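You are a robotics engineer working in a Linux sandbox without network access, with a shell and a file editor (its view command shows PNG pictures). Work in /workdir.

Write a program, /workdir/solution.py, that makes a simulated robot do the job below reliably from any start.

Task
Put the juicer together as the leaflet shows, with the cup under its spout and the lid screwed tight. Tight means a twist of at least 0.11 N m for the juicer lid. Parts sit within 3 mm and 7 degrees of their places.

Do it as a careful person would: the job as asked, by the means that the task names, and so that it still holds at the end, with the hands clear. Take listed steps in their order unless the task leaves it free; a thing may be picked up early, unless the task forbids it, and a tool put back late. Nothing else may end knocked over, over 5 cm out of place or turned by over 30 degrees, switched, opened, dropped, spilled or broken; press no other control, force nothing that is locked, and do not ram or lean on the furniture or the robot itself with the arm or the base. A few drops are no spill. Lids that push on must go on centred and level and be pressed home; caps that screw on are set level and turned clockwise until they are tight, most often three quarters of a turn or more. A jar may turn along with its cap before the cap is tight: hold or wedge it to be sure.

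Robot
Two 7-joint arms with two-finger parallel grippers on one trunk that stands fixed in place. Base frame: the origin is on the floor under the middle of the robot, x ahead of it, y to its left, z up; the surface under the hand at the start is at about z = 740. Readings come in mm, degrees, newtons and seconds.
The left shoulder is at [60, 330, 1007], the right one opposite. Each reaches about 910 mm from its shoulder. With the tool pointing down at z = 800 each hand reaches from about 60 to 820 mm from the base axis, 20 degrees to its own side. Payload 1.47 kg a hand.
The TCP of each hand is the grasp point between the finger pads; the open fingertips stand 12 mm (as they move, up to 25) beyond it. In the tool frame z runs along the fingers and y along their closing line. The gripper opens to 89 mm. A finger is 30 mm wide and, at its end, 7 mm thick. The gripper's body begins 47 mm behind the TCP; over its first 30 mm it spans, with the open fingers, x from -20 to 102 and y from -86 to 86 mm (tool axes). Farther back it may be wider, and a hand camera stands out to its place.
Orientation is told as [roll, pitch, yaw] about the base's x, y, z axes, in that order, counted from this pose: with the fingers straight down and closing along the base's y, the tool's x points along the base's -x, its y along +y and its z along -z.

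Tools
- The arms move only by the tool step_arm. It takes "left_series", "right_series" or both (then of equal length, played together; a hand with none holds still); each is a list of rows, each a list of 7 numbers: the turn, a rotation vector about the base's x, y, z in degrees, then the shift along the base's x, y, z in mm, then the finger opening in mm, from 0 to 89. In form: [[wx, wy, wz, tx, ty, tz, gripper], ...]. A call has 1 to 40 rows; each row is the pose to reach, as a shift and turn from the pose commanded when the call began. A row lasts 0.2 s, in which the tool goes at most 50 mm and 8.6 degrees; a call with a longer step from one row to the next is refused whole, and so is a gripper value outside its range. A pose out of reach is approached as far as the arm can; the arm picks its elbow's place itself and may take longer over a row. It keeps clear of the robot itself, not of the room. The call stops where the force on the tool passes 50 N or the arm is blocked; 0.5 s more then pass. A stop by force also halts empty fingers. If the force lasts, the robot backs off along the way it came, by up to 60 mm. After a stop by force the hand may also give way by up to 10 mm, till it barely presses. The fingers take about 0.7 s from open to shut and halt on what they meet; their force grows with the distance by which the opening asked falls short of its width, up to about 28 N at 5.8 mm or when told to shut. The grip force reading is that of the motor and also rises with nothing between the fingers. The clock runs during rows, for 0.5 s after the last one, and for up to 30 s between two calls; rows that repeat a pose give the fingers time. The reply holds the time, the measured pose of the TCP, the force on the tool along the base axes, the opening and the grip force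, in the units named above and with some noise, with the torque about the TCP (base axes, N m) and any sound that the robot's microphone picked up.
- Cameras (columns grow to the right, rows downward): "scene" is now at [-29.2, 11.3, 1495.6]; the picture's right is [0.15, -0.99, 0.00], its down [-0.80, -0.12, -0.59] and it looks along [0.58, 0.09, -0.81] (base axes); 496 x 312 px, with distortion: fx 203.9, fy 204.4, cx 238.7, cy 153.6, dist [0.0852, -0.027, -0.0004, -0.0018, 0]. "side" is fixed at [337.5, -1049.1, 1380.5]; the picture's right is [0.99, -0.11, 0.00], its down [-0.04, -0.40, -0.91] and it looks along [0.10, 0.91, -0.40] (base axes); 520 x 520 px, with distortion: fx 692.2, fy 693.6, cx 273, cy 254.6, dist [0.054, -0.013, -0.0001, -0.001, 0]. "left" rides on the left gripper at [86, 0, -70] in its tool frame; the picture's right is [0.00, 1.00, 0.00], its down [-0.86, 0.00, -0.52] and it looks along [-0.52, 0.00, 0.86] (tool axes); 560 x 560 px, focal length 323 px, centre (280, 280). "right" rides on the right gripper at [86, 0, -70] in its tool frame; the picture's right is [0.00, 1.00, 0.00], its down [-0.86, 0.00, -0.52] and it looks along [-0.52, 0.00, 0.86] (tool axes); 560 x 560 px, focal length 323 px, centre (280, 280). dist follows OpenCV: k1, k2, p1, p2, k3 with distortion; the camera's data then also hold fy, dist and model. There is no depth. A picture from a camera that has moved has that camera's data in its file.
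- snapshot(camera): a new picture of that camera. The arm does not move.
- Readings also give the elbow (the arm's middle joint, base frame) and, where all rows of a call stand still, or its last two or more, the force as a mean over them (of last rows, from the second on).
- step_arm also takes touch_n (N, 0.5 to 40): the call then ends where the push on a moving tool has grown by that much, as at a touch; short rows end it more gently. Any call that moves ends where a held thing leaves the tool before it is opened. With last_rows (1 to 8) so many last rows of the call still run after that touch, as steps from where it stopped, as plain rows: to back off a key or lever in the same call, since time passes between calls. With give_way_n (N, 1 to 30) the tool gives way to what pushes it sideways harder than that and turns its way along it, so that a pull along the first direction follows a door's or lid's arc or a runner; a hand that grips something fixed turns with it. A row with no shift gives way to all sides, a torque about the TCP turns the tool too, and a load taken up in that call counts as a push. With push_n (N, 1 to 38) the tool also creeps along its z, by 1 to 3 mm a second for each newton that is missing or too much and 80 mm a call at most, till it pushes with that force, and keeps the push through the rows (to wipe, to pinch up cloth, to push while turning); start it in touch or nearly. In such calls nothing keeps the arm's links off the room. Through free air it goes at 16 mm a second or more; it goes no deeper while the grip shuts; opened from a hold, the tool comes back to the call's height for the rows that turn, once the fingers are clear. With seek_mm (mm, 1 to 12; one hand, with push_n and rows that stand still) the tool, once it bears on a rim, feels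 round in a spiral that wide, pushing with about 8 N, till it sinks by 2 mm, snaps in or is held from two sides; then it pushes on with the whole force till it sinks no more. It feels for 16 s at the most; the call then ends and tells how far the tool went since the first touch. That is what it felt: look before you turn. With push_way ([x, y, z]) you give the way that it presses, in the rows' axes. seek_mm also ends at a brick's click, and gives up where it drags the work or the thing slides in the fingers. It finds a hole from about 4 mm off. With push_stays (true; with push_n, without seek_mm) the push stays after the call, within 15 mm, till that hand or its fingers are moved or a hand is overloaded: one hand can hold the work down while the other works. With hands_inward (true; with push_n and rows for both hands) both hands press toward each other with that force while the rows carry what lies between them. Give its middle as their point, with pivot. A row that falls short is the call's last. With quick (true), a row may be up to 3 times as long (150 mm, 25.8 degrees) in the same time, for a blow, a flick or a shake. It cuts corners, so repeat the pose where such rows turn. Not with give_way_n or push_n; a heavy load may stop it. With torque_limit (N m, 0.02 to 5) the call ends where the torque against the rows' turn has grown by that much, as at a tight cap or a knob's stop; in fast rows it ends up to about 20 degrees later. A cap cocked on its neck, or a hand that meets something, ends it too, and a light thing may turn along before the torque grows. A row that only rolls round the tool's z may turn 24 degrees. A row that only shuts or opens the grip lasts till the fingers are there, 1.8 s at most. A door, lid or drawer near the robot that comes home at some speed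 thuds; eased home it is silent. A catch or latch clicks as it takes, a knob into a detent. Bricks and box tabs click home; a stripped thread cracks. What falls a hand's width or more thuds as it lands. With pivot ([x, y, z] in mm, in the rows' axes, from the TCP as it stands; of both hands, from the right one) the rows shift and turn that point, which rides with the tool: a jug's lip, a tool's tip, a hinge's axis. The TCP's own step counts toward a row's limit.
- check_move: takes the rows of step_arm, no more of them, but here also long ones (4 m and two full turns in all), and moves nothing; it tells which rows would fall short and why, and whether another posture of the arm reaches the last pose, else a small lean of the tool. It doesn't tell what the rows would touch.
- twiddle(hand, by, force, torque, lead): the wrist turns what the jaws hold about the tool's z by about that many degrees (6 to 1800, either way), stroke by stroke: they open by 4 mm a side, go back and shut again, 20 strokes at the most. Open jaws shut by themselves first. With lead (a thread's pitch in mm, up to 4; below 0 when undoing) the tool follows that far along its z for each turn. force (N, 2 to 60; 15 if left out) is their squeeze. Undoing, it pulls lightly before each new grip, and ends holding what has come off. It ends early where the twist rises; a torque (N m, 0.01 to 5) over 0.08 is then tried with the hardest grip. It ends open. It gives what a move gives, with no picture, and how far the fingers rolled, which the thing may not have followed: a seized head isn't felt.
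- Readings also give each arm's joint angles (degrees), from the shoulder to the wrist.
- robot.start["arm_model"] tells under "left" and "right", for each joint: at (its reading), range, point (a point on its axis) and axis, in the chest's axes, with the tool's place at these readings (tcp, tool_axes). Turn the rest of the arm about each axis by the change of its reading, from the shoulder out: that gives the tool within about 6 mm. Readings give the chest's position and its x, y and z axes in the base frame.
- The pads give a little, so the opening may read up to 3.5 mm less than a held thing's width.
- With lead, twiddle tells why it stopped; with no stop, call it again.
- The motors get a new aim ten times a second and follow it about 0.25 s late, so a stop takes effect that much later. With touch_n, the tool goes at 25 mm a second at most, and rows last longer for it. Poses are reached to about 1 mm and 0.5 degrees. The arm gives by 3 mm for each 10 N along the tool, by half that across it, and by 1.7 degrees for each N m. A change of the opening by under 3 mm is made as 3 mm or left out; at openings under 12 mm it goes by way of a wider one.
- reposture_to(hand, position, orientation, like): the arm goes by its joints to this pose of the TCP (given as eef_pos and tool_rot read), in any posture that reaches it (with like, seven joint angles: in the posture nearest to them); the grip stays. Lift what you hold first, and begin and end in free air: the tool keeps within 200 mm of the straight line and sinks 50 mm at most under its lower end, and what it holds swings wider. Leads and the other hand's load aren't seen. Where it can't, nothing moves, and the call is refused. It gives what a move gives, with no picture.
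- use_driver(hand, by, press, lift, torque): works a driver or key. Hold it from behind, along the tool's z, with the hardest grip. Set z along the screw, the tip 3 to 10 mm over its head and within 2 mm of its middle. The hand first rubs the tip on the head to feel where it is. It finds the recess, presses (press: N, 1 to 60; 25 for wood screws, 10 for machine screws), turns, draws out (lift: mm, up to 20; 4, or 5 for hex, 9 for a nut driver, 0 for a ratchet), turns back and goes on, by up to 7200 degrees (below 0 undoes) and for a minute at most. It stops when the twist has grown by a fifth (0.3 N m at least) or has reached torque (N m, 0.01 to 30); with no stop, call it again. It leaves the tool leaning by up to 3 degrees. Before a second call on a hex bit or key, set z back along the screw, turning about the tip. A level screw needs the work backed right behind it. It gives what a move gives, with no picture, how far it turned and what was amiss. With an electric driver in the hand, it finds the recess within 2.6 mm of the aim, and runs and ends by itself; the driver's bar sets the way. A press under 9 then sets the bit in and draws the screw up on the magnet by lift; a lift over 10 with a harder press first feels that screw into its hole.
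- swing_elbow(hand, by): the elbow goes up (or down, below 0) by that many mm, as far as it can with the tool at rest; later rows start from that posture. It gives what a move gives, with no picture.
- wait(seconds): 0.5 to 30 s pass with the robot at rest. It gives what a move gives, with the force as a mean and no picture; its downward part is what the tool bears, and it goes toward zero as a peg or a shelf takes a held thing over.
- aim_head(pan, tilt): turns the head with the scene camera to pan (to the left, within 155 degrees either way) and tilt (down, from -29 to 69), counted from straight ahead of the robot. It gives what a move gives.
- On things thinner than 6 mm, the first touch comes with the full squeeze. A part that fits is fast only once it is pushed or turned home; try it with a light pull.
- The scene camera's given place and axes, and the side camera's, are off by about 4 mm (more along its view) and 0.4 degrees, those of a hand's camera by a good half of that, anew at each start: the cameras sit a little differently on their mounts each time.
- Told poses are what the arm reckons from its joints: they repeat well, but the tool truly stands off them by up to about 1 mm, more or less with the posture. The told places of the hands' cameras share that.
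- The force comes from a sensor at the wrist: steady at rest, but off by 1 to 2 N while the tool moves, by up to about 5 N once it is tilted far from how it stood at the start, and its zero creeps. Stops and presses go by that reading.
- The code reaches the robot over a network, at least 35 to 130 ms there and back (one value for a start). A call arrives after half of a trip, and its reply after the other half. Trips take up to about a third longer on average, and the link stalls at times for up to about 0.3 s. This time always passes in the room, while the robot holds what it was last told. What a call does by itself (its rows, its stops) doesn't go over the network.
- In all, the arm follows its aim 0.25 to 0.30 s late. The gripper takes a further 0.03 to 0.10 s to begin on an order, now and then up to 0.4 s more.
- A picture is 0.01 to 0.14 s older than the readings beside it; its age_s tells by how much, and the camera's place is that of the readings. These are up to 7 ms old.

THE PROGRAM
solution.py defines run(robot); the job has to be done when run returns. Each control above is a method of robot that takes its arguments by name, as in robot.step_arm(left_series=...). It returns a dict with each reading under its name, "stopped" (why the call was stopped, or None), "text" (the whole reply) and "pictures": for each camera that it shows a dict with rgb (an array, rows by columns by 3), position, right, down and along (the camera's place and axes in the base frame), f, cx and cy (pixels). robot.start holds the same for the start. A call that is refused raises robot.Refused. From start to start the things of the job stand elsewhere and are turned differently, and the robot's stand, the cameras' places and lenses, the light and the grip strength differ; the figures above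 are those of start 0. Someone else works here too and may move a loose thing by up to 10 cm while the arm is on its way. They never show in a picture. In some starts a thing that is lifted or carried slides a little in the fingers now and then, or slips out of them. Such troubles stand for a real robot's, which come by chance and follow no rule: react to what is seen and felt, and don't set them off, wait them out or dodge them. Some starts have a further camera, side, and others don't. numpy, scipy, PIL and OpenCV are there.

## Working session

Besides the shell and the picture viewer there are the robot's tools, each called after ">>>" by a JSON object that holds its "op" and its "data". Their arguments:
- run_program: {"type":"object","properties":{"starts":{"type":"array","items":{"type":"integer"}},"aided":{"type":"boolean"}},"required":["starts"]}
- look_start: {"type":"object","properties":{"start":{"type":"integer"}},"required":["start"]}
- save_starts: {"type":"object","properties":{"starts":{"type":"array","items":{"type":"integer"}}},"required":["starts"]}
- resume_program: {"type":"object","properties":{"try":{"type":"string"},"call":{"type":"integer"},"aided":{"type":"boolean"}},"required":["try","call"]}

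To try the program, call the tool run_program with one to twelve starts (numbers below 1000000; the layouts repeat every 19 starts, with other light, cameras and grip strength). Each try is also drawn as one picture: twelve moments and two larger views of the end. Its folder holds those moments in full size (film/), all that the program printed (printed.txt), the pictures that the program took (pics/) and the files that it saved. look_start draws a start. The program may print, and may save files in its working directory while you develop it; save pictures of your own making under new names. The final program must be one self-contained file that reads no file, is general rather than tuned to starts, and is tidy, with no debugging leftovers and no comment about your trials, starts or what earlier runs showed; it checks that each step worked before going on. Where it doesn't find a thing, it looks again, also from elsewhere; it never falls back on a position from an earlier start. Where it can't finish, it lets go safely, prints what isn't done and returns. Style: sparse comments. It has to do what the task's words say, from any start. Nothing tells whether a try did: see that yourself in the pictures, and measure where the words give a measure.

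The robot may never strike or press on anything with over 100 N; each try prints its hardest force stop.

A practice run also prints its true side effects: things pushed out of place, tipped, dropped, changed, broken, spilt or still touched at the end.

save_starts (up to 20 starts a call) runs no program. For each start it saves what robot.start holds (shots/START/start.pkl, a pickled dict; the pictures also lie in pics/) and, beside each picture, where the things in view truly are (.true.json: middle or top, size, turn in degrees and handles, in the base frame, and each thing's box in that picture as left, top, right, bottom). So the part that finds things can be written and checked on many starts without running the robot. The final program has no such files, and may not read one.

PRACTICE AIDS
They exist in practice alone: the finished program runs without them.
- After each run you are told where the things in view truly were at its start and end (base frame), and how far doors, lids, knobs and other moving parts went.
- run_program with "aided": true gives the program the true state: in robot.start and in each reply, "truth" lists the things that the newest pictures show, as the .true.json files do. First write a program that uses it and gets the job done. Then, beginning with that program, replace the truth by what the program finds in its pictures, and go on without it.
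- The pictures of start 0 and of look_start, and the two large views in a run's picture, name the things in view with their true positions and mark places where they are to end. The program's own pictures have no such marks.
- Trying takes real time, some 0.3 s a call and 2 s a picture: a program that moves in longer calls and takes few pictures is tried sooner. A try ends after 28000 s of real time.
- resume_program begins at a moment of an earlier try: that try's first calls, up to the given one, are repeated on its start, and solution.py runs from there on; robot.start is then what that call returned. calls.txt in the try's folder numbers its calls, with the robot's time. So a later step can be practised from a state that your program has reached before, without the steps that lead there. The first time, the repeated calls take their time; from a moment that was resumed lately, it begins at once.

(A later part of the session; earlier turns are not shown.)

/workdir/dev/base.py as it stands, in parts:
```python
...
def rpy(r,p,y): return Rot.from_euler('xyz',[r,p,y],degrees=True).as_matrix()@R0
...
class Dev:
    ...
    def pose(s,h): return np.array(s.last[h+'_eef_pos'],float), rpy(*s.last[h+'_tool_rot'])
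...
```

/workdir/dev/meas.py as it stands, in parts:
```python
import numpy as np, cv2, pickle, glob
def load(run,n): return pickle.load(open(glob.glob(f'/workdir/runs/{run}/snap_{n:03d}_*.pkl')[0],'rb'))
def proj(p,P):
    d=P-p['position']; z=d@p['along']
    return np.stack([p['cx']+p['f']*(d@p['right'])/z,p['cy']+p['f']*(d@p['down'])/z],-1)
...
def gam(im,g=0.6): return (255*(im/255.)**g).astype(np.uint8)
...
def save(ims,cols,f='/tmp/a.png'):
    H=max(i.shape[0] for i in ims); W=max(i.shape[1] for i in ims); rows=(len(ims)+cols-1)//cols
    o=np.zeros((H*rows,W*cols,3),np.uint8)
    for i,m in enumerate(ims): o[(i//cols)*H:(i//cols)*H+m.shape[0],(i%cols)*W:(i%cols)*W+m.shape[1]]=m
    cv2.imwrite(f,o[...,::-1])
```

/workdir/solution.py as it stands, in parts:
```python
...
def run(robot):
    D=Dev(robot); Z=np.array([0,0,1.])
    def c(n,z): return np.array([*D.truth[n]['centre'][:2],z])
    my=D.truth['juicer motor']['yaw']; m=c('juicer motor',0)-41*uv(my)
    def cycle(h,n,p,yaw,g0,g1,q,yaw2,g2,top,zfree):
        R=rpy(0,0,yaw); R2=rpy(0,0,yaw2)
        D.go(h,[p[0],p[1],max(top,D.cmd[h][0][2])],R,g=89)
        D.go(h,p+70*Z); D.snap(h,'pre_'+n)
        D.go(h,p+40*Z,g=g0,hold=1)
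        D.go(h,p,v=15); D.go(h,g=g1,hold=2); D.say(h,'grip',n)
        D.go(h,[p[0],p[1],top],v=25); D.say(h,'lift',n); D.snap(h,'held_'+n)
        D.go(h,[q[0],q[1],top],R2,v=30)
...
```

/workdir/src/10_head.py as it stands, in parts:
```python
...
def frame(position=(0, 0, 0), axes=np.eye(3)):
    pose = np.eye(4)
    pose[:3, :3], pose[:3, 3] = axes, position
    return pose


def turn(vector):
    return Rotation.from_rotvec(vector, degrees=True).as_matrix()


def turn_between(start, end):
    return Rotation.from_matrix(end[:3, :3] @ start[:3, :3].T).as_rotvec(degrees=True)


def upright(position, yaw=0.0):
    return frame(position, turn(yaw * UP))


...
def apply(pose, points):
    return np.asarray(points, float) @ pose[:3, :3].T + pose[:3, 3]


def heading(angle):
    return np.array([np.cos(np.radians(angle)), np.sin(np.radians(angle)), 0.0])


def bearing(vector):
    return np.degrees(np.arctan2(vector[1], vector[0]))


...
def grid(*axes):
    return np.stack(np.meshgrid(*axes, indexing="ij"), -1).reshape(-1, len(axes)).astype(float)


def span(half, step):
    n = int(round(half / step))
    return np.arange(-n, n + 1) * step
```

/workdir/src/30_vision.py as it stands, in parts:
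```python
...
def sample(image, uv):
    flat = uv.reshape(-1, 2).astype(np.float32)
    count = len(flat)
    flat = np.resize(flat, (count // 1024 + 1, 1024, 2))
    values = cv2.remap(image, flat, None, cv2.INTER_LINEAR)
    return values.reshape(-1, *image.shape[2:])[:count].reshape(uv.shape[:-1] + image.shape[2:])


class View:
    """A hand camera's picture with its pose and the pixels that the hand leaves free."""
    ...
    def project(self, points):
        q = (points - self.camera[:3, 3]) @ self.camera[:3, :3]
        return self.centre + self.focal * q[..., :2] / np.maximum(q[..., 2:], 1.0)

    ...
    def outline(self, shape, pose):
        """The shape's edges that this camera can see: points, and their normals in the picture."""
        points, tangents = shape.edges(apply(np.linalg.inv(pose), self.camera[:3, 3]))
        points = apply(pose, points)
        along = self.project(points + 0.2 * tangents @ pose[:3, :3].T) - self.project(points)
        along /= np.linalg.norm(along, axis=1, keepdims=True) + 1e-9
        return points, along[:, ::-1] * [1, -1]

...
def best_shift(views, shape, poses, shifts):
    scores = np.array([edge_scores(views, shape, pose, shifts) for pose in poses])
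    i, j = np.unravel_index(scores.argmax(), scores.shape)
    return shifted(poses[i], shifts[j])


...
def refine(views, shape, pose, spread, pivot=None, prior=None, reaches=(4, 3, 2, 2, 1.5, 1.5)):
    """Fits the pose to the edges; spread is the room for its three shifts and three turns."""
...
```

View /tmp/a.png

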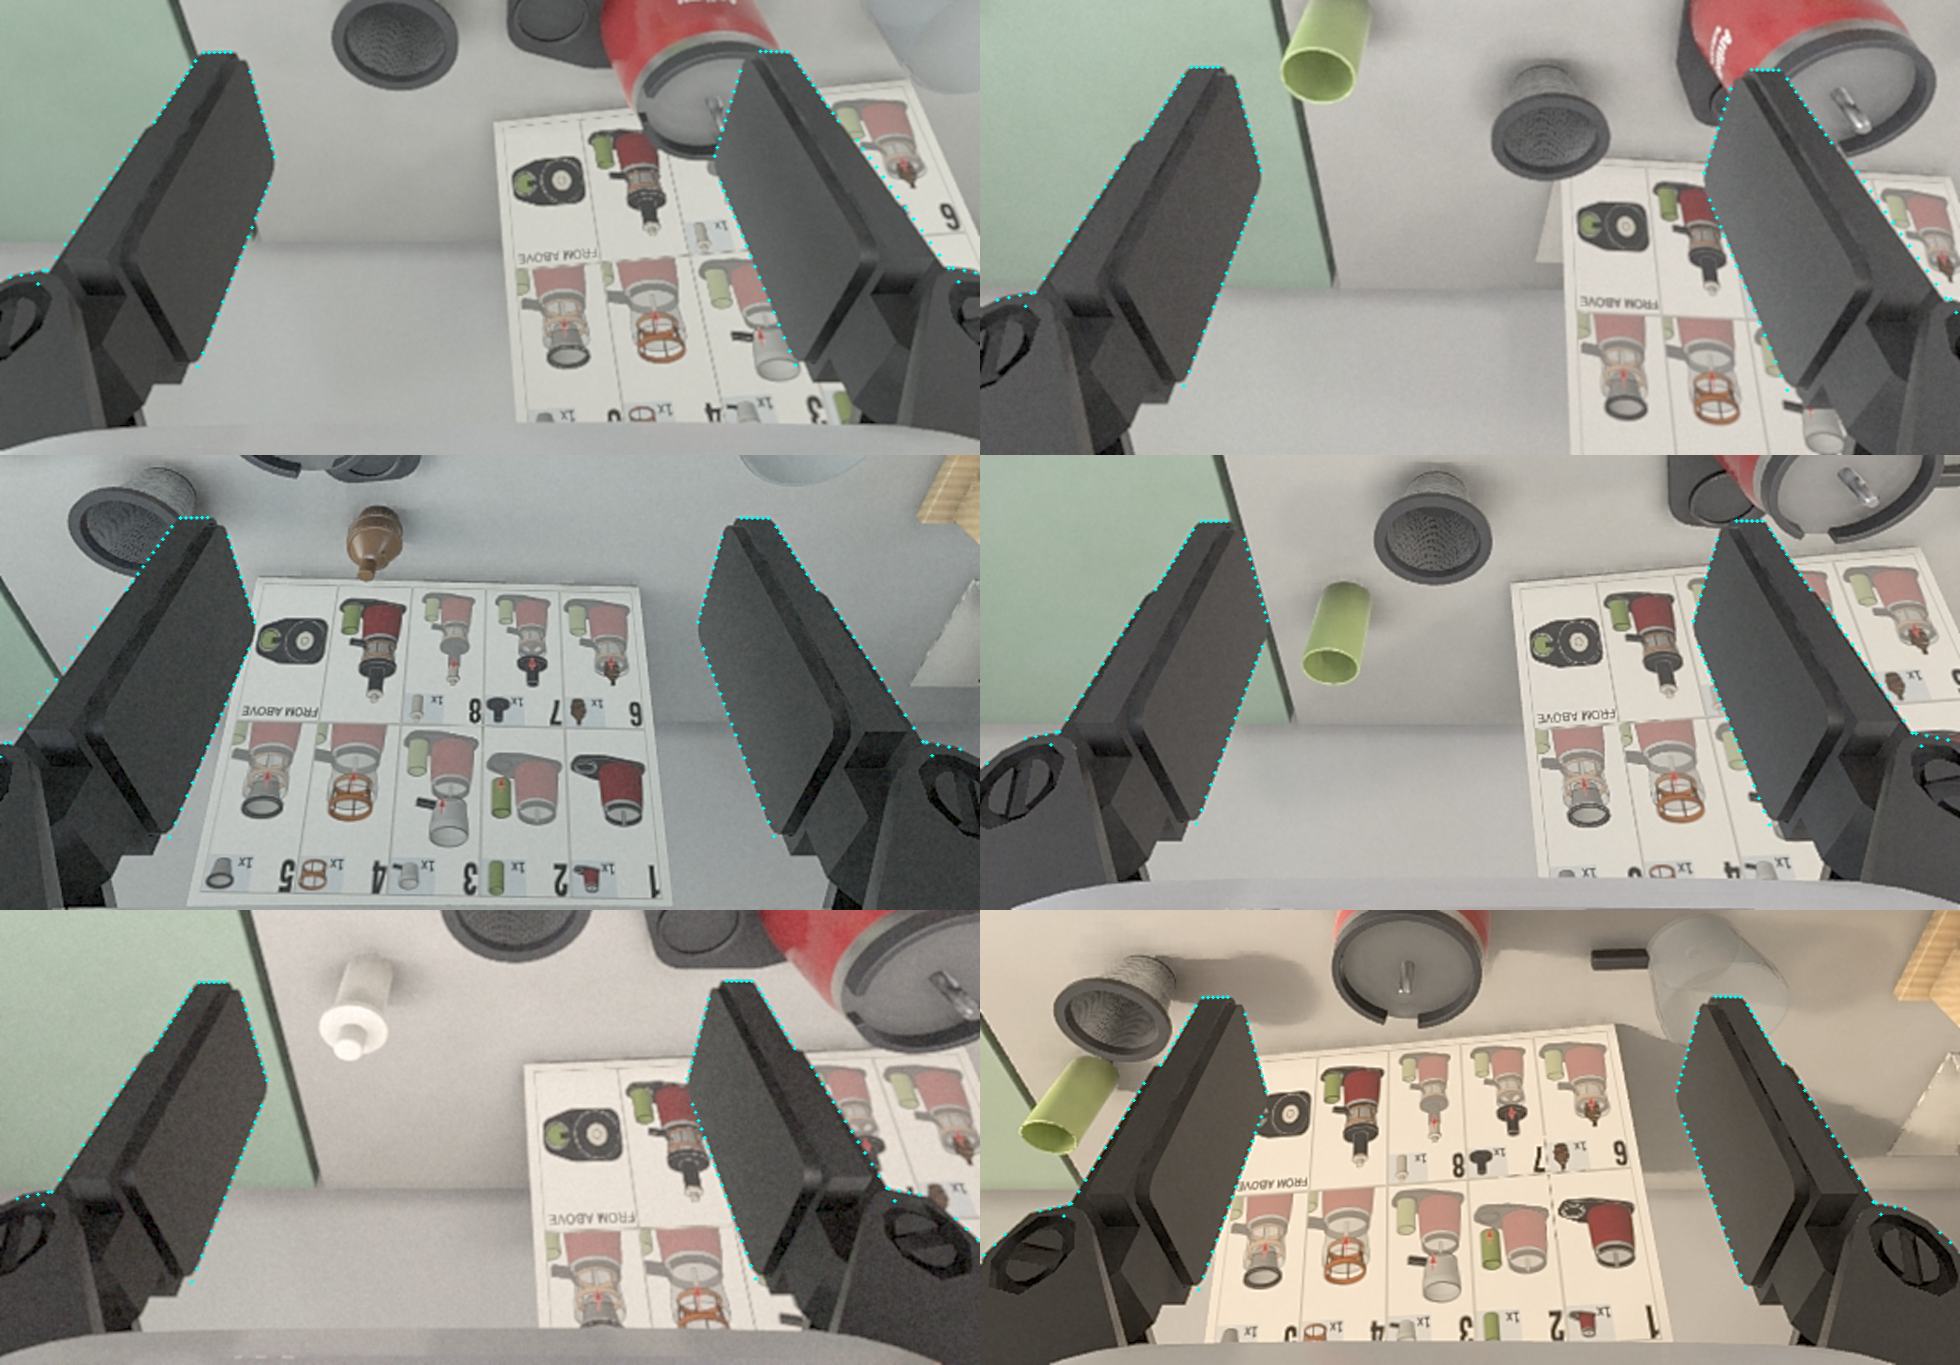

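```bash
cd /workdir && ls runs/004_start15/*.pkl runs/009_start15/*.pkl | xargs -n1 basename | tr '\n' ' ' && python - <<'E'
import sys; sys.path.insert(0,'/workdir/dev')
import meas,numpy as np
d=meas.load('004_start15',3); print({k:v for k,v in d['pic'].items() if k!='rgb'}); print(d['rep'].keys()); 
for k,v in d['truth'].items(): print(v)
for n in range(1,21):
    d=meas.load('004_start15',n); h=d['cam']; print(n,h,d['rep'][h+'_eef_pos'],d['rep'][h+'_tool_rot'],d['rep'][h+'_finger_gap'])
E
```

```text
snap_001_motor.pkl snap_002_motor.pkl snap_003_motor.pkl snap_004_motor.pkl snap_005_seat.pkl snap_006_bowl.pkl snap_007_bowl.pkl snap_008_bowl.pkl snap_009_auger.pkl snap_010_auger.pkl snap_011_auger.pkl snap_012_cage.pkl snap_013_cage.pkl snap_014_sieve.pkl snap_015_cup.pkl snap_016_cup.pkl snap_017_pusher.pkl snap_018_lid.pkl snap_019_lid.pkl snap_020_sieve.pkl snap_001_pre_juice cup.pkl snap_002_held_juice cup.pkl snap_003_over_juice cup.pkl snap_004_set_juice cup.pkl snap_005_after_juice cup.pkl snap_006_pre_juicer bowl.pkl snap_007_held_juicer bowl.pkl snap_008_over_juicer bowl.pkl snap_009_set_juicer bowl.pkl snap_010_after_juicer bowl.pkl snap_011_pre_wiper cage.pkl snap_012_held_wiper cage.pkl snap_013_over_wiper cage.pkl snap_014_set_wiper cage.pkl snap_015_after_wiper cage.pkl snap_016_pre_juicer sieve.pkl snap_017_held_juicer sieve.pkl snap_018_over_juicer sieve.pkl snap_019_set_juicer sieve.pkl snap_020_after_juicer sieve.pkl snap_021_pre_juicer auger.pkl snap_022_held_juicer auger.pkl snap_023_over_juicer auger.pkl snap_024_set_juicer auger.pkl snap_025_after_juicer auger.pkl snap_026_pre_juicer lid.pkl snap_027_held_juicer lid.pkl snap_028_over_juicer lid.pkl snap_029_set_juicer lid.pkl snap_030_after_juicer lid.pkl snap_031_pre_food pusher.pkl snap_032_held_food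 pusher.pkl snap_033_over_food pusher.pkl snap_034_set_food pusher.pkl snap_035_after_food pusher.pkl snap_036_.pkl {'position': array([243.2,   9.8, 976. ]), 'right': array([ 0.0015,  1.    , -0.0074]), 'down': array([0.3961, 0.0063, 0.9182]), 'along': array([ 0.9182, -0.0044, -0.3961]), 'f': 322.9, 'cx': 280.0, 'cy': 280.0, 'age_s': 0.088}
dict_keys(['stopped', 'text', 'time_s', 'left_eef_pos', 'left_tool_rot', 'left_force', 'left_torque', 'left_finger_gap', 'left_gripper_force', 'left_joint angles', 'left_elbow', 'right_eef_pos', 'right_tool_rot', 'right_force', 'right_torque', 'right_finger_gap', 'right_gripper_force', 'right_joint angles', 'right_elbow', 'chest position', 'chest axes', 'head pan, tilt', 'truth', 'arm_model', "right joints allow a turn about the tool's z of", "left joints allow a turn about the tool's z of", 'taken'])Traceback (most recent call last):
  File "<stdin>", line 4, in <module>
KeyError: 'truth'
```

```bash
cd /workdir && cat > /tmp/v1.py <<'E'
import sys; sys.path.insert(0,'/workdir/dev')
import pickle, cv2, numpy as np, meas
ims=[]
for n in range(1,21):
    d=meas.load('004_start15',n); im=meas.gam(cv2.resize(d['pic']['rgb'],(380,380),interpolation=cv2.INTER_AREA),.7).copy(); cv2.putText(im,str(n),(5,20),0,.7,(255,0,0),2)
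    ims.append(im)
meas.save(ims,5)
E
python /tmp/v1.py
```

```text
(no output)
```

View /tmp/a.png

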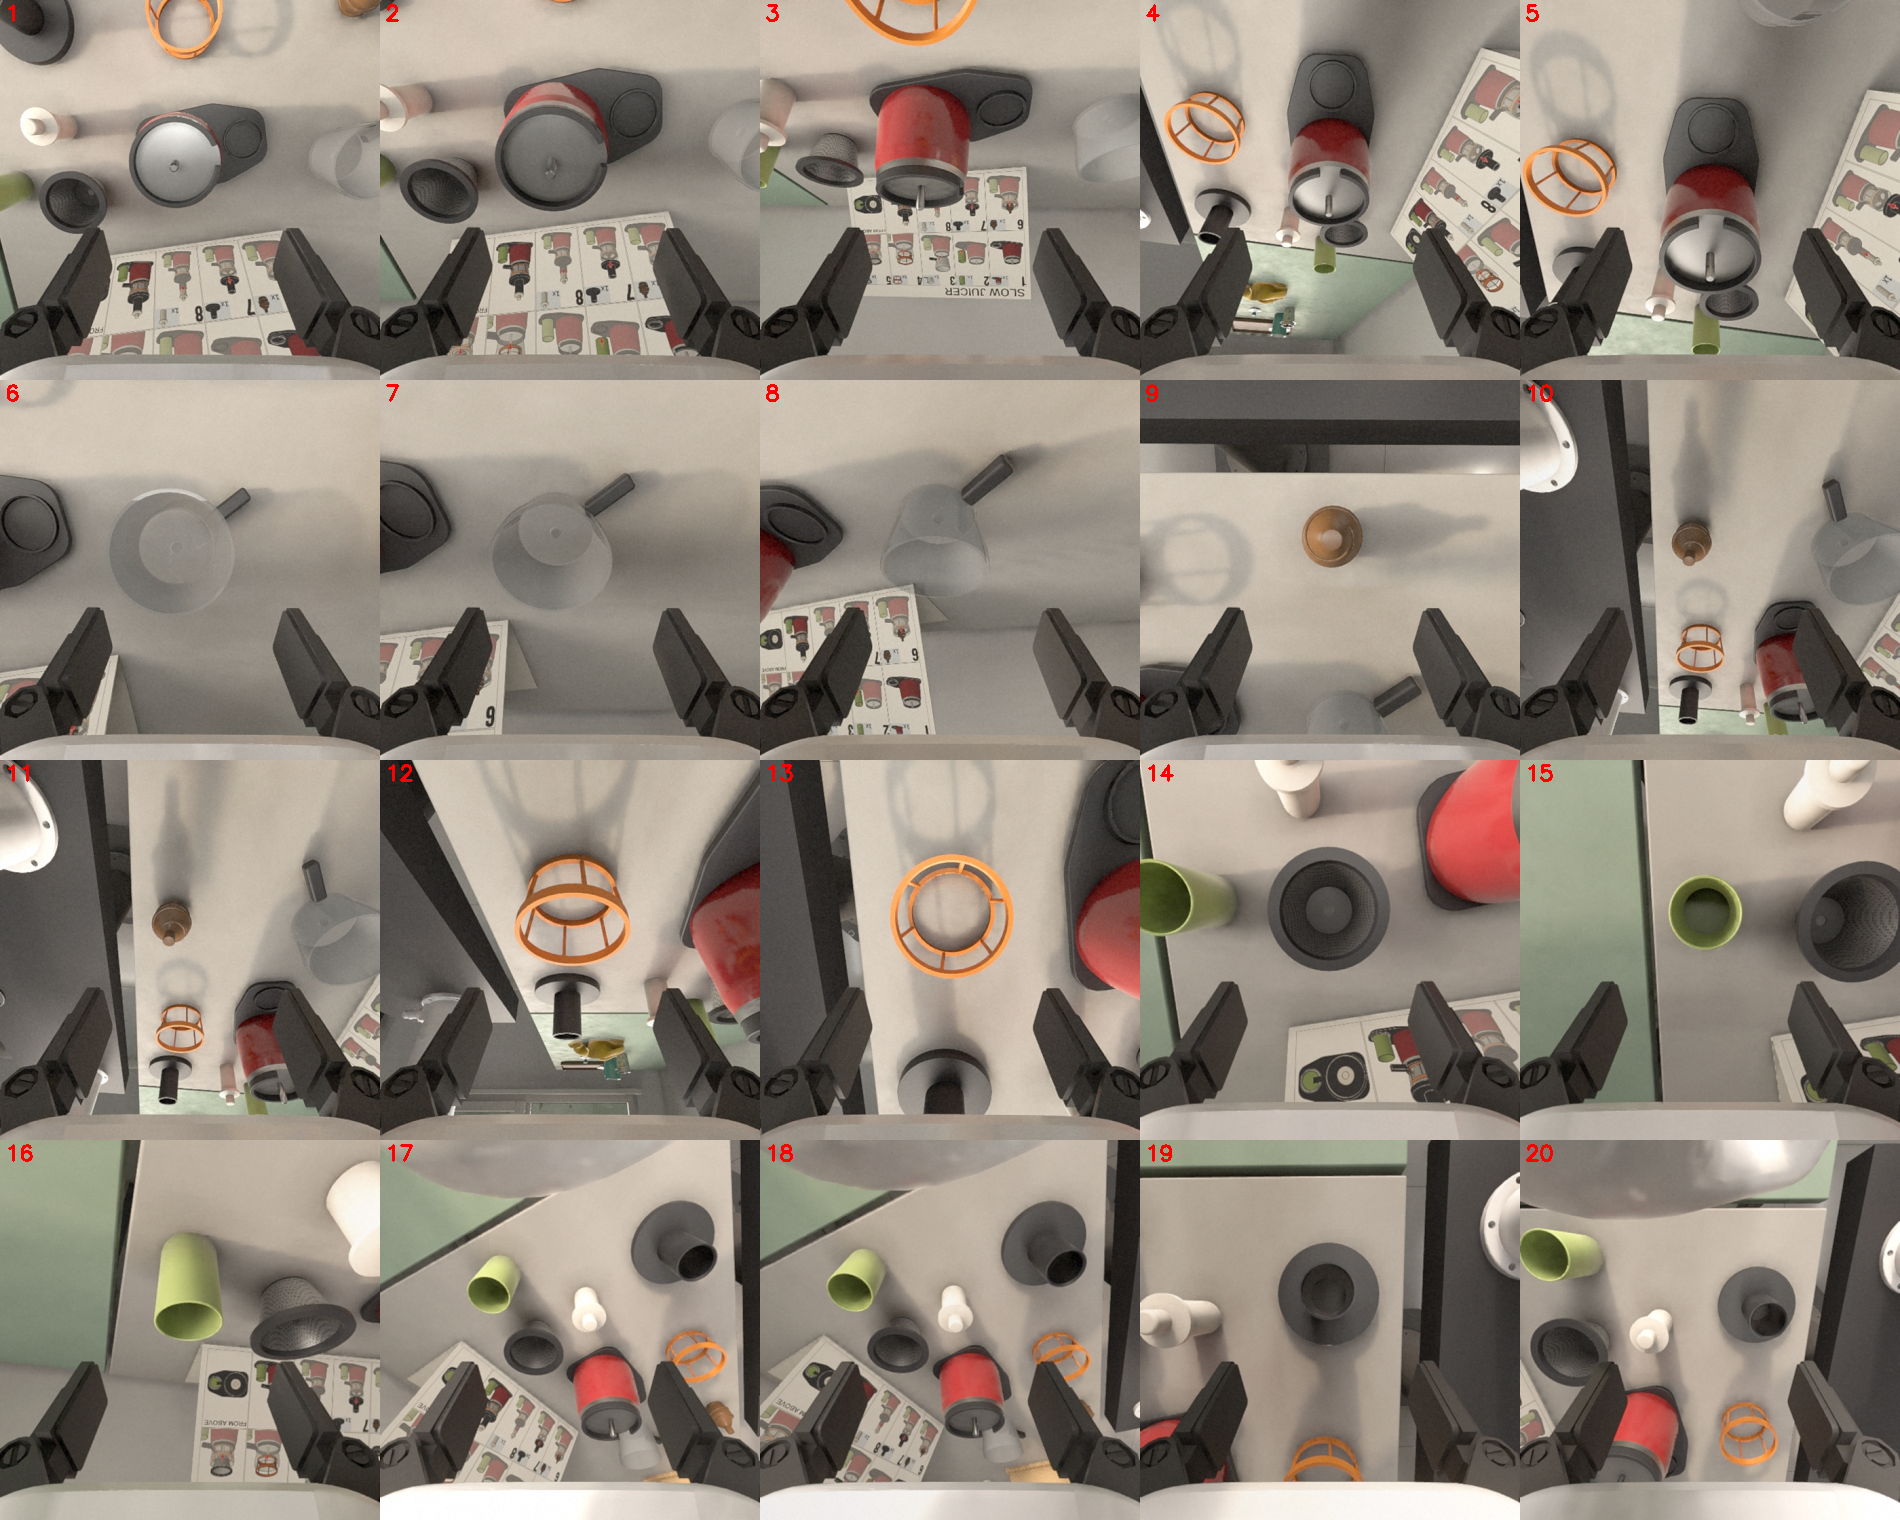

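```bash
cd /workdir && cat > src/20_shapes.py <<'E'
# ---------------------------------------------------------------- shapes

class Wires:
    """Straight edges."""

    def __init__(self, segments, spacing):
        points, tangents = [], []
        for start, end in np.reshape(segments, (-1, 2, 3)).astype(float):
            length = np.linalg.norm(end - start)
            count = max(3, int(length / spacing))
            points.append(np.linspace(start, end, count))
            tangents.append(np.tile((end - start) / length, (count, 1)))
        self.points, self.tangents = np.vstack(points), np.vstack(tangents)

    def edges(self, eye):
        return self.points, self.tangents


def mirrored(segments):
    segments = np.reshape(segments, (-1, 2, 3))
    return np.vstack([segments, segments * [1, -1, 1]])


def circle(radius, z, count=None):
    angles = np.linspace(0, 2 * np.pi, count or int(16 + 1.2 * radius), endpoint=False)
    cos, sin, zero = np.cos(angles), np.sin(angles), 0 * angles
    return np.stack([radius * cos, radius * sin, zero + z], 1), np.stack([-sin, cos, zero], 1)


class Turned:
    """A body of revolution: its outer profile and its rings as (radius, height) pairs."""

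    def __init__(self, profile, rings, sides=(), extras=(), opaque=True):
        self.profile, self.rings, self.opaque = np.array(profile, float), rings, opaque
        self.radius, self.height = self.profile.max(0)
        self.sides = [(self.profile[i], self.profile[i + 1]) for i in sides]
        pieces = [circle(*ring) for ring in rings] + list(extras)
        self.points, self.tangents = (np.vstack(column) for column in zip(*pieces))

    def radius_at(self, z):
        return np.interp(z, self.profile[:, 1], self.profile[:, 0], left=0, right=0)

    def cloud(self):
        return np.vstack([circle(r, z, 24)[0] for r, z in self.profile])

    def covers(self, points, eye):
        """Whether the body stands between each of the points and the eye."""
        rise = np.maximum(eye[2] - points[:, 2:], 1.0)
        way = np.clip((self.height - points[:, 2:]) / rise, 0, 1) * np.linspace(0.02, 0.999, 30)
        ray = points[:, None] + way[..., None] * (eye - points)[:, None]
        inside = np.hypot(ray[..., 0], ray[..., 1]) < self.radius_at(ray[..., 2]) - 0.1
        return (inside & (way > 0)).any(1)

    def edges(self, eye):
        points, tangents = [self.points], [self.tangents]
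        for (r0, z0), (r1, z1) in self.sides:
            cos = (r0 + (r1 - r0) * (eye[2] - z0) / (z1 - z0)) / max(np.hypot(*eye[:2]), 1.0)
            for side in (-1, 1) if abs(cos) < 0.9 else ():
                out = heading(bearing(eye) + side * np.degrees(np.arccos(cos)))
                start, end = r0 * out + z0 * UP, r1 * out + z1 * UP
                count = max(2, int((z1 - z0) / 6))
                points.append(np.linspace(start, end, count + 2)[1:-1])
                tangents.append(np.tile((end - start) / np.linalg.norm(end - start), (count, 1)))
        points, tangents = np.vstack(points), np.vstack(tangents)
        shown = ~self.covers(points, eye) if self.opaque else slice(None)
        return points[shown], tangents[shown]


OPEN_FINGERS = Wires(mirrored([
    [15.7, -52.4, -30.9, 15.6, -52.4, -10.2], [16.7, -50.7, -7.5, 16.7, -50.7, 6.1],
    [16.9, -50.1, 8.1, 16.9, -45.5, 8.2], [11.0, -44.0, 9.8, -11.1, -43.9, 9.4],
    [-14.2, -44.3, 5.5, -14.5, -44.4, -26.3], [18.0, -54.2, -31.4, 17.6, -51.3, -30.4],
    [19.6, -56.6, -38.4, 19.3, -55.6, -34.9]]), spacing=1.4)
CAMERA_MOUNT = frame((85.66, 0, -70.43), turn((0, -31.14, 0)) @ turn((0, 0, 90)))
E
cat > dev/lib.py <<'E'
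import sys,glob,pickle,os,json
sys.path.insert(0,'/workdir/dev')
for _f in sorted(glob.glob('/workdir/src/*.py')): exec(compile(open(_f).read(),_f,'exec'))
import meas
from base import rpy
def calib(p):
    v=View(p,CAMERA_MOUNT)
    po=best_shift([v],OPEN_FINGERS,[np.eye(4)],grid(span(5,.5),span(5,.5),span(11,1))@CAMERA_MOUNT[:3,:3].T)
    f=refine([v],OPEN_FINGERS,po,[2,2,2,.2,.2,.2],pivot=CAMERA_MOUNT[:3,3],prior=np.eye(4))
    return np.linalg.inv(f.pose)@CAMERA_MOUNT,f.support
def start(s): return pickle.load(open(f'/workdir/shots/{s}/start.pkl','rb'))
def tool(rep,h): return frame(rep[h+'_eef_pos'],rpy(*rep[h+'_tool_rot']))
def told(p): return frame(p['position'],np.stack([p['right'],p['down'],p['along']],1))
NAMES=dict(motor='juicer motor',cup='juice cup',bowl='juicer bowl',cage='wiper cage',sieve='juicer sieve',auger='juicer auger',lid='juicer lid',pusher='food pusher')
def true_pose(t):
    k=[a for a,b in NAMES.items() if b==t['name']][0]
    c=np.array(t['centre'],float)-{'motor':41,'bowl':24}.get(k,0)*heading(t['yaw']); c[2]=t['foot_top_z'][0]
    return upright(c,t['yaw'])
def draw(v,shape,pose,w=None,size=560,g=.65,col=(0,255,255),extra=()):
    P,n=v.outline(shape,pose); uv=v.project(P); c=(uv.min(0)+uv.max(0))/2; h=w or (uv.max(0)-uv.min(0)).max()*.6; k=size/2/h
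    M=np.array([[k,0,size/2-k*c[0]],[0,k,size/2-k*c[1]]])
    im=meas.gam(cv2.warpAffine(v.rgb.astype(np.uint8),M,(size,size),flags=cv2.INTER_CUBIC),g).copy()
    for sh,po,cl in [(shape,pose,col),*extra]:
        uv=v.project(v.outline(sh,po)[0]); fr=sample(v.free,uv)>.99
        for a,f in zip(uv@M[:,:2].T+M[:,2],fr): cv2.circle(im,(int(a[0]*16),int(a[1]*16)),18,cl if f else (255,0,255),-1,cv2.LINE_AA,4)
    return im[::-1,::-1]
E
cat > /tmp/t1.py <<'E'
exec(open('/workdir/dev/lib.py').read())
print(CAMERA_MOUNT.round(3))
d=meas.load('004_start15',3); r=d['rep']
print(r["right joints allow a turn about the tool's z of"],r["left joints allow a turn about the tool's z of"],r['taken'],r['left_joint angles'],r['right_joint angles'])
print(json.load(open('/workdir/shots/15/pics/000_scene.true.json')))
for run,N in(('004_start15',20),('009_start15',35)):
  for n in range(1,N+1):
    d=meas.load(run,n); h=d['cam']; T=tool(d['rep'],h); 
    rel=np.linalg.inv(T)@told(d['pic']); A=CAMERA_MOUNT[:3,:3]
    s=''
    if d['rep'][h+'_finger_gap']>88:
        m,su=calib(d['pic']); s=f"{(A.T@(m-CAMERA_MOUNT)[:3,3]).round(2)} {(A.T@turn_between(CAMERA_MOUNT,m)).round(2)} {su:.2f}"
    if run[2]=='4' or n%3==0: print(n,h,d['rep'][h+'_finger_gap'],'told',(A.T@(rel-CAMERA_MOUNT)[:3,3]).round(2),(A.T@turn_between(CAMERA_MOUNT,rel)).round(2),'|',s)
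E
python /tmp/t1.py
```

```text
[[  0.     -0.856  -0.517  85.66 ]
 [  1.      0.      0.      0.   ]
 [  0.     -0.517   0.856 -70.43 ]
 [  0.      0.      0.      1.   ]]
[360.0, -60.0] [80.0, -330.0]  [38.5, -19.0, 18.7, 143.7, -37.6, 39.9, -96.3] [64.2, -52.4, -44.2, 119.1, -34.3, 101.6, -154.2]
{'time_s': 0.0, 'things': [{'name': 'juicer motor', 'centre': [491.0, 9.0, 816.0], 'size': [218.0, 136.0, 152.0], 'yaw': 102.0, 'tilt': 0, 'foot_top_z': [740.0, 892.0], 'box': [210, 117, 257, 159]}, {'name': 'juice cup', 'centre': [563.0, -327.0, 782.0], 'size': [57.0, 57.0, 85.0], 'yaw': 93.0, 'tilt': 0, 'foot_top_z': [740.0, 825.0], 'box': [294, 116, 311, 138]}, {'name': 'juicer bowl', 'centre': [489.0, 265.0, 782.0], 'size': [160.0, 112.0, 84.0], 'yaw': 128.0, 'tilt': 0, 'foot_top_z': [740.0, 824.0], 'box': [162, 124, 194, 158]}, {'name': 'wiper cage', 'centre': [310.0, -22.0, 768.0], 'size': [99.0, 99.0, 56.0], 'yaw': -161.0, 'tilt': 0, 'foot_top_z': [740.0, 796.0], 'box': [229, 165, 253, 190]}, {'name': 'juicer sieve', 'centre': [574.0, -196.0, 774.0], 'size': [104.0, 104.0, 68.0], 'yaw': -82.0, 'tilt': 0, 'foot_top_z': [740.0, 808.0], 'box': [264, 115, 287, 137]}, {'name': 'juicer auger', 'centre': [273.0, 228.0, 778.0], 'size': [57.0, 57.0, 76.0], 'yaw': -175.0, 'tilt': 0, 'foot_top_z': [740.0, 816.0], 'box': [171, 182, 186, 197]}, {'name': 'food pusher', 'centre': [458.0, -225.0, 786.0], 'size': [52.0, 52.0, 92.0], 'yaw': -138.0, 'tilt': 0, 'foot_top_z': [740.0, 832.0], 'box': [279, 138, 292, 154]}, {'name': 'juicer lid', 'centre': [303.0, -251.0, 783.0], 'size': [122.0, 122.0, 87.0], 'yaw': -4.0, 'tilt': 0, 'foot_top_z': [740.0, 827.0], 'box': [280, 166, 310, 195]}, {'name': 'juicer leaflet', 'centre': [779.0, -23.0, 873.0], 'size': [420.0, 193.0, 265.0], 'yaw': -80.0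, 'tilt': 0, 'foot_top_z': [740.0, 1005.0], 'box': [197, 45, 280, 122]}]}Traceback (most recent call last):
  File "/tmp/t1.py", line 8, in <module>
    d=meas.load(run,n); h=d['cam']; T=tool(d['rep'],h);
                          ~^^^^^^^
KeyError: 'cam'
```

```bash
cd /workdir && python - <<'E'
s=open('dev/meas.py').read()
s=s.replace("def load(run,n): return pickle.load(open(glob.glob(f'/workdir/runs/{run}/snap_{n:03d}_*.pkl')[0],'rb'))",
"""def load(run,n):
    d=pickle.load(open(glob.glob(f'/workdir/runs/{run}/snap_{n:03d}_*.pkl')[0],'rb'))
    d.setdefault('cam','left' if n<14 else 'right'); return d""")
open('dev/meas.py','w').write(s)
E
sed -i '/true.json/d' /tmp/t1.py; python /tmp/t1.py
```

```text
[[  0.     -0.856  -0.517  85.66 ]
 [  1.      0.      0.      0.   ]
 [  0.     -0.517   0.856 -70.43 ]
 [  0.      0.      0.      1.   ]]
[360.0, -60.0] [80.0, -330.0]  [38.5, -19.0, 18.7, 143.7, -37.6, 39.9, -96.3] [64.2, -52.4, -44.2, 119.1, -34.3, 101.6, -154.2]
1 left 88.8 told [0.53 0.57 0.58] [-0.16 -0.07 -0.02] | [-1.12  0.41 -1.48] [-0.  -0.1 -0.1] 0.89
2 left 88.8 told [0.77 0.12 0.16] [-0.2  -0.12  0.01] | [-1.2  0.4 -1.5] [-0.   -0.07 -0.13] 0.95
3 left 88.8 told [ 0.8  -0.02  0.91] [-0.12 -0.09 -0.07] | [-1.19  0.36 -1.5 ] [-0.02 -0.08 -0.13] 0.97
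4 left 88.8 told [ 0.66 -0.4  -0.43] [-0.07  0.04  0.11] | [-1.05  0.39 -1.47] [ 0.01 -0.12 -0.11] 0.88
5 left 88.8 told [ 0.93 -0.63 -0.11] [-0.14  0.09  0.09] | [-1.08  0.33 -1.42] [-0.03 -0.12 -0.14] 0.89
6 left 88.8 told [ 0.74  0.51 -0.13] [-0.16 -0.06  0.02] | [-1.17  0.39 -1.54] [-0.01 -0.08 -0.12] 0.94
7 left 88.8 told [1.12 0.19 0.27] [-0.11 -0.15 -0.02] | [-1.22  0.39 -1.5 ] [ 0.   -0.05 -0.13] 0.95
8 left 88.8 told [0.73 0.01 0.71] [-0.11 -0.06 -0.01] | [-1.26  0.37 -1.54] [-0.02 -0.03 -0.14] 0.94
9 left 88.8 told [0.85 0.66 0.1 ] [-0.09 -0.14  0.01] | [-1.16  0.46 -1.58] [ 0.05 -0.1  -0.15] 0.92
10 left 88.8 told [ 0.7  -0.63 -0.05] [-0.04  0.02  0.08] | [-1.1   0.31 -1.59] [-0.07 -0.1  -0.1 ] 0.93
11 left 88.8 told [ 0.67 -0.59  0.05] [-0.1   0.03  0.06] | [-1.09  0.33 -1.6 ] [-0.06 -0.1  -0.1 ] 0.92
12 left 88.8 told [ 0.6  -0.34 -0.01] [-0.15  0.06  0.12] | [-1.18  0.39 -1.55] [ 0.01 -0.09 -0.14] 0.90
13 left 88.8 told [ 0.52 -1.1   0.16] [-0.08  0.15  0.  ] | [-0.98  0.4  -1.4 ] [-0.01 -0.17 -0.13] 0.93
14 right 88.8 told [-0.92 -0.93 -0.1 ] [-0.1  -0.08  0.03] | [ 1.29  3.02 -1.66] [-0.17  0.08  0.02] 0.93
15 right 88.8 told [-1.76 -1.59 -0.13] [-0.11 -0.13  0.09] | [ 1.27  2.93 -1.59] [-0.23  0.08  0.03] 0.96
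16 right 88.8 told [-0.49 -0.61 -0.09] [-0.04 -0.09 -0.08] | [ 1.19  3.09 -1.75] [-0.16  0.14  0.07] 0.92
17 right 88.8 told [-0.2  -1.36 -0.7 ] [-0.02 -0.16 -0.07] | [ 1.23  2.97 -1.57] [-0.18  0.1   0.03] 0.95
18 right 88.8 told [-0.28 -1.22 -0.55] [ 0.03 -0.17 -0.04] | [ 1.27  3.01 -1.55] [-0.18  0.06  0.01] 0.91
19 right 88.8 told [-0.23 -1.29 -0.22] [ 0.05 -0.1   0.03] | [ 1.17  3.02 -1.58] [-0.2   0.14  0.05] 0.88
20 right 88.8 told [ 0.2  -1.28 -0.46] [ 0.07 -0.16 -0.03] | [ 1.05  3.01 -1.48] [-0.22  0.17  0.05] 0.90
3 right 56.0 told [-0.13 -0.14  0.07] [-0.1   0.1   0.08] | 
6 left 88.8 told [0.46 0.67 0.85] [-0.05 -0.1  -0.01] | [-1.11  0.44 -1.52] [-0.   -0.1  -0.11] 0.95
9 left 4.8 told [0.77 0.71 0.64] [-0.05 -0.1   0.01] | 
12 left 80.0 told [0.37 0.51 0.34] [-0.16 -0.11 -0.09] | 
15 left 58.4 told [0.69 0.78 0.04] [-0.09 -0.14  0.01] | 
18 right 72.0 told [-0.29 -1.15 -0.25] [-0.07 -0.1  -0.08] | 
21 left 88.4 told [0.58 0.21 0.28] [-0.16 -0.1  -0.06] | [-1.14  0.39 -2.18] [-0.   -0.11 -0.15] 0.95
24 left 16.0 told [0.32 0.57 0.37] [-0.06 -0.06 -0.04] | 
27 right 48.8 told [-0.64 -0.71 -0.1 ] [-0.16 -0.08 -0.01] | 
30 right 73.2 told [ 0.49 -0.71 -0.4 ] [ 0.13 -0.03  0.01] | 
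33 right 22.0 told [-0.52 -0.94 -0.07] [-0.08 -0.12 -0.06] | 
```

```bash
cd /workdir && cat >> dev/lib.py <<'E'
_M={}
def mount(s,h):
    if (s,h) not in _M: _M[s,h]=calib(start(s)['pictures'][h])[0]
    return _M[s,h]
def view(run,n,mode=0):
    d=meas.load(run,n); h=d['cam']; s=int(run.split('start')[1]); T=tool(d['rep'],h)
    v=View(d['pic'],T@mount(s,h)); v.tool=T; v.hand=h; v.gap=d['rep'][h+'_finger_gap']; v.told=told(d['pic'])
    v.truth={k:true_pose(t) for k,b in NAMES.items() for t in (d['truth'].values() if 'truth' in d else things(s)) if t['name']==b}
    return v
def things(s):
    o={}
    for f in glob.glob(f'/workdir/shots/{s}/pics/*.true.json'):
        for t in json.load(open(f))['things']: o[t['name']]=t
    return list(o.values())
E
cat > /tmp/t2.py <<'E'
exec(open('/workdir/dev/lib.py').read())
R='004_start15'
V={n:view(R,n) for n in range(1,21)}
mo=Turned([(60,12),(60,60),(57,110),(57,120),(55.2,120),(55.2,131)],[(55.2,131),(49.3,131)])
for n in (1,2,3,4,5):
    v=V[n]; f=refine([v],mo,v.truth['motor'],[3,3,3,0,0,0]); 
    rel=np.linalg.inv(v.tool)@v.told
    print(n,f.pose[:3,3].round(2),f.support, v.truth['motor'][:3,3].round(1))
ims=[]
for n,z in((1,752),(2,752),(4,752),(5,752),(1,871),(2,871)):
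    v=V[n]; P=v.truth['motor']; k=3.5 if z<800 else 6; a=np.arange(-80,170,1/k) if z<800 else np.arange(-73,73,1/k); b=np.arange(80,-80,-1/k) if z<800 else a[::-1][100:-100]
    X,Y=np.meshgrid(a,b); uv=v.project(apply(P,np.stack([X,Y,X*0+z-740],-1))).astype(np.float32)
    im=meas.gam(cv2.remap(v.rgb.astype(np.uint8),uv,None,cv2.INTER_CUBIC),.5).copy()
    for x in range(-80,170,10):
        for y in range(-80,81,10): cv2.circle(im,(int((x-a[0])*k),int((b[0]-y)*k)),2 if x%50==0 and y%50==0 else 1,(0,255,255),-1)
    ims.append(im)
meas.save(ims,2)
E
python /tmp/t2.py
```

```text
1 [500.08 -30.85 738.91] 0.8449590888114723 [499.5 -31.1 740. ]
2 [500.59 -30.94 740.05] 0.7312596687190035 [499.5 -31.1 740. ]
3 [501.7  -31.18 739.66] 0.6762069690641255 [499.5 -31.1 740. ]
4 [499.93 -31.55 739.78] 0.7887206121640716 [499.5 -31.1 740. ]
5 [499.33 -31.63 740.09] 0.779842016185379 [499.5 -31.1 740. ]
```

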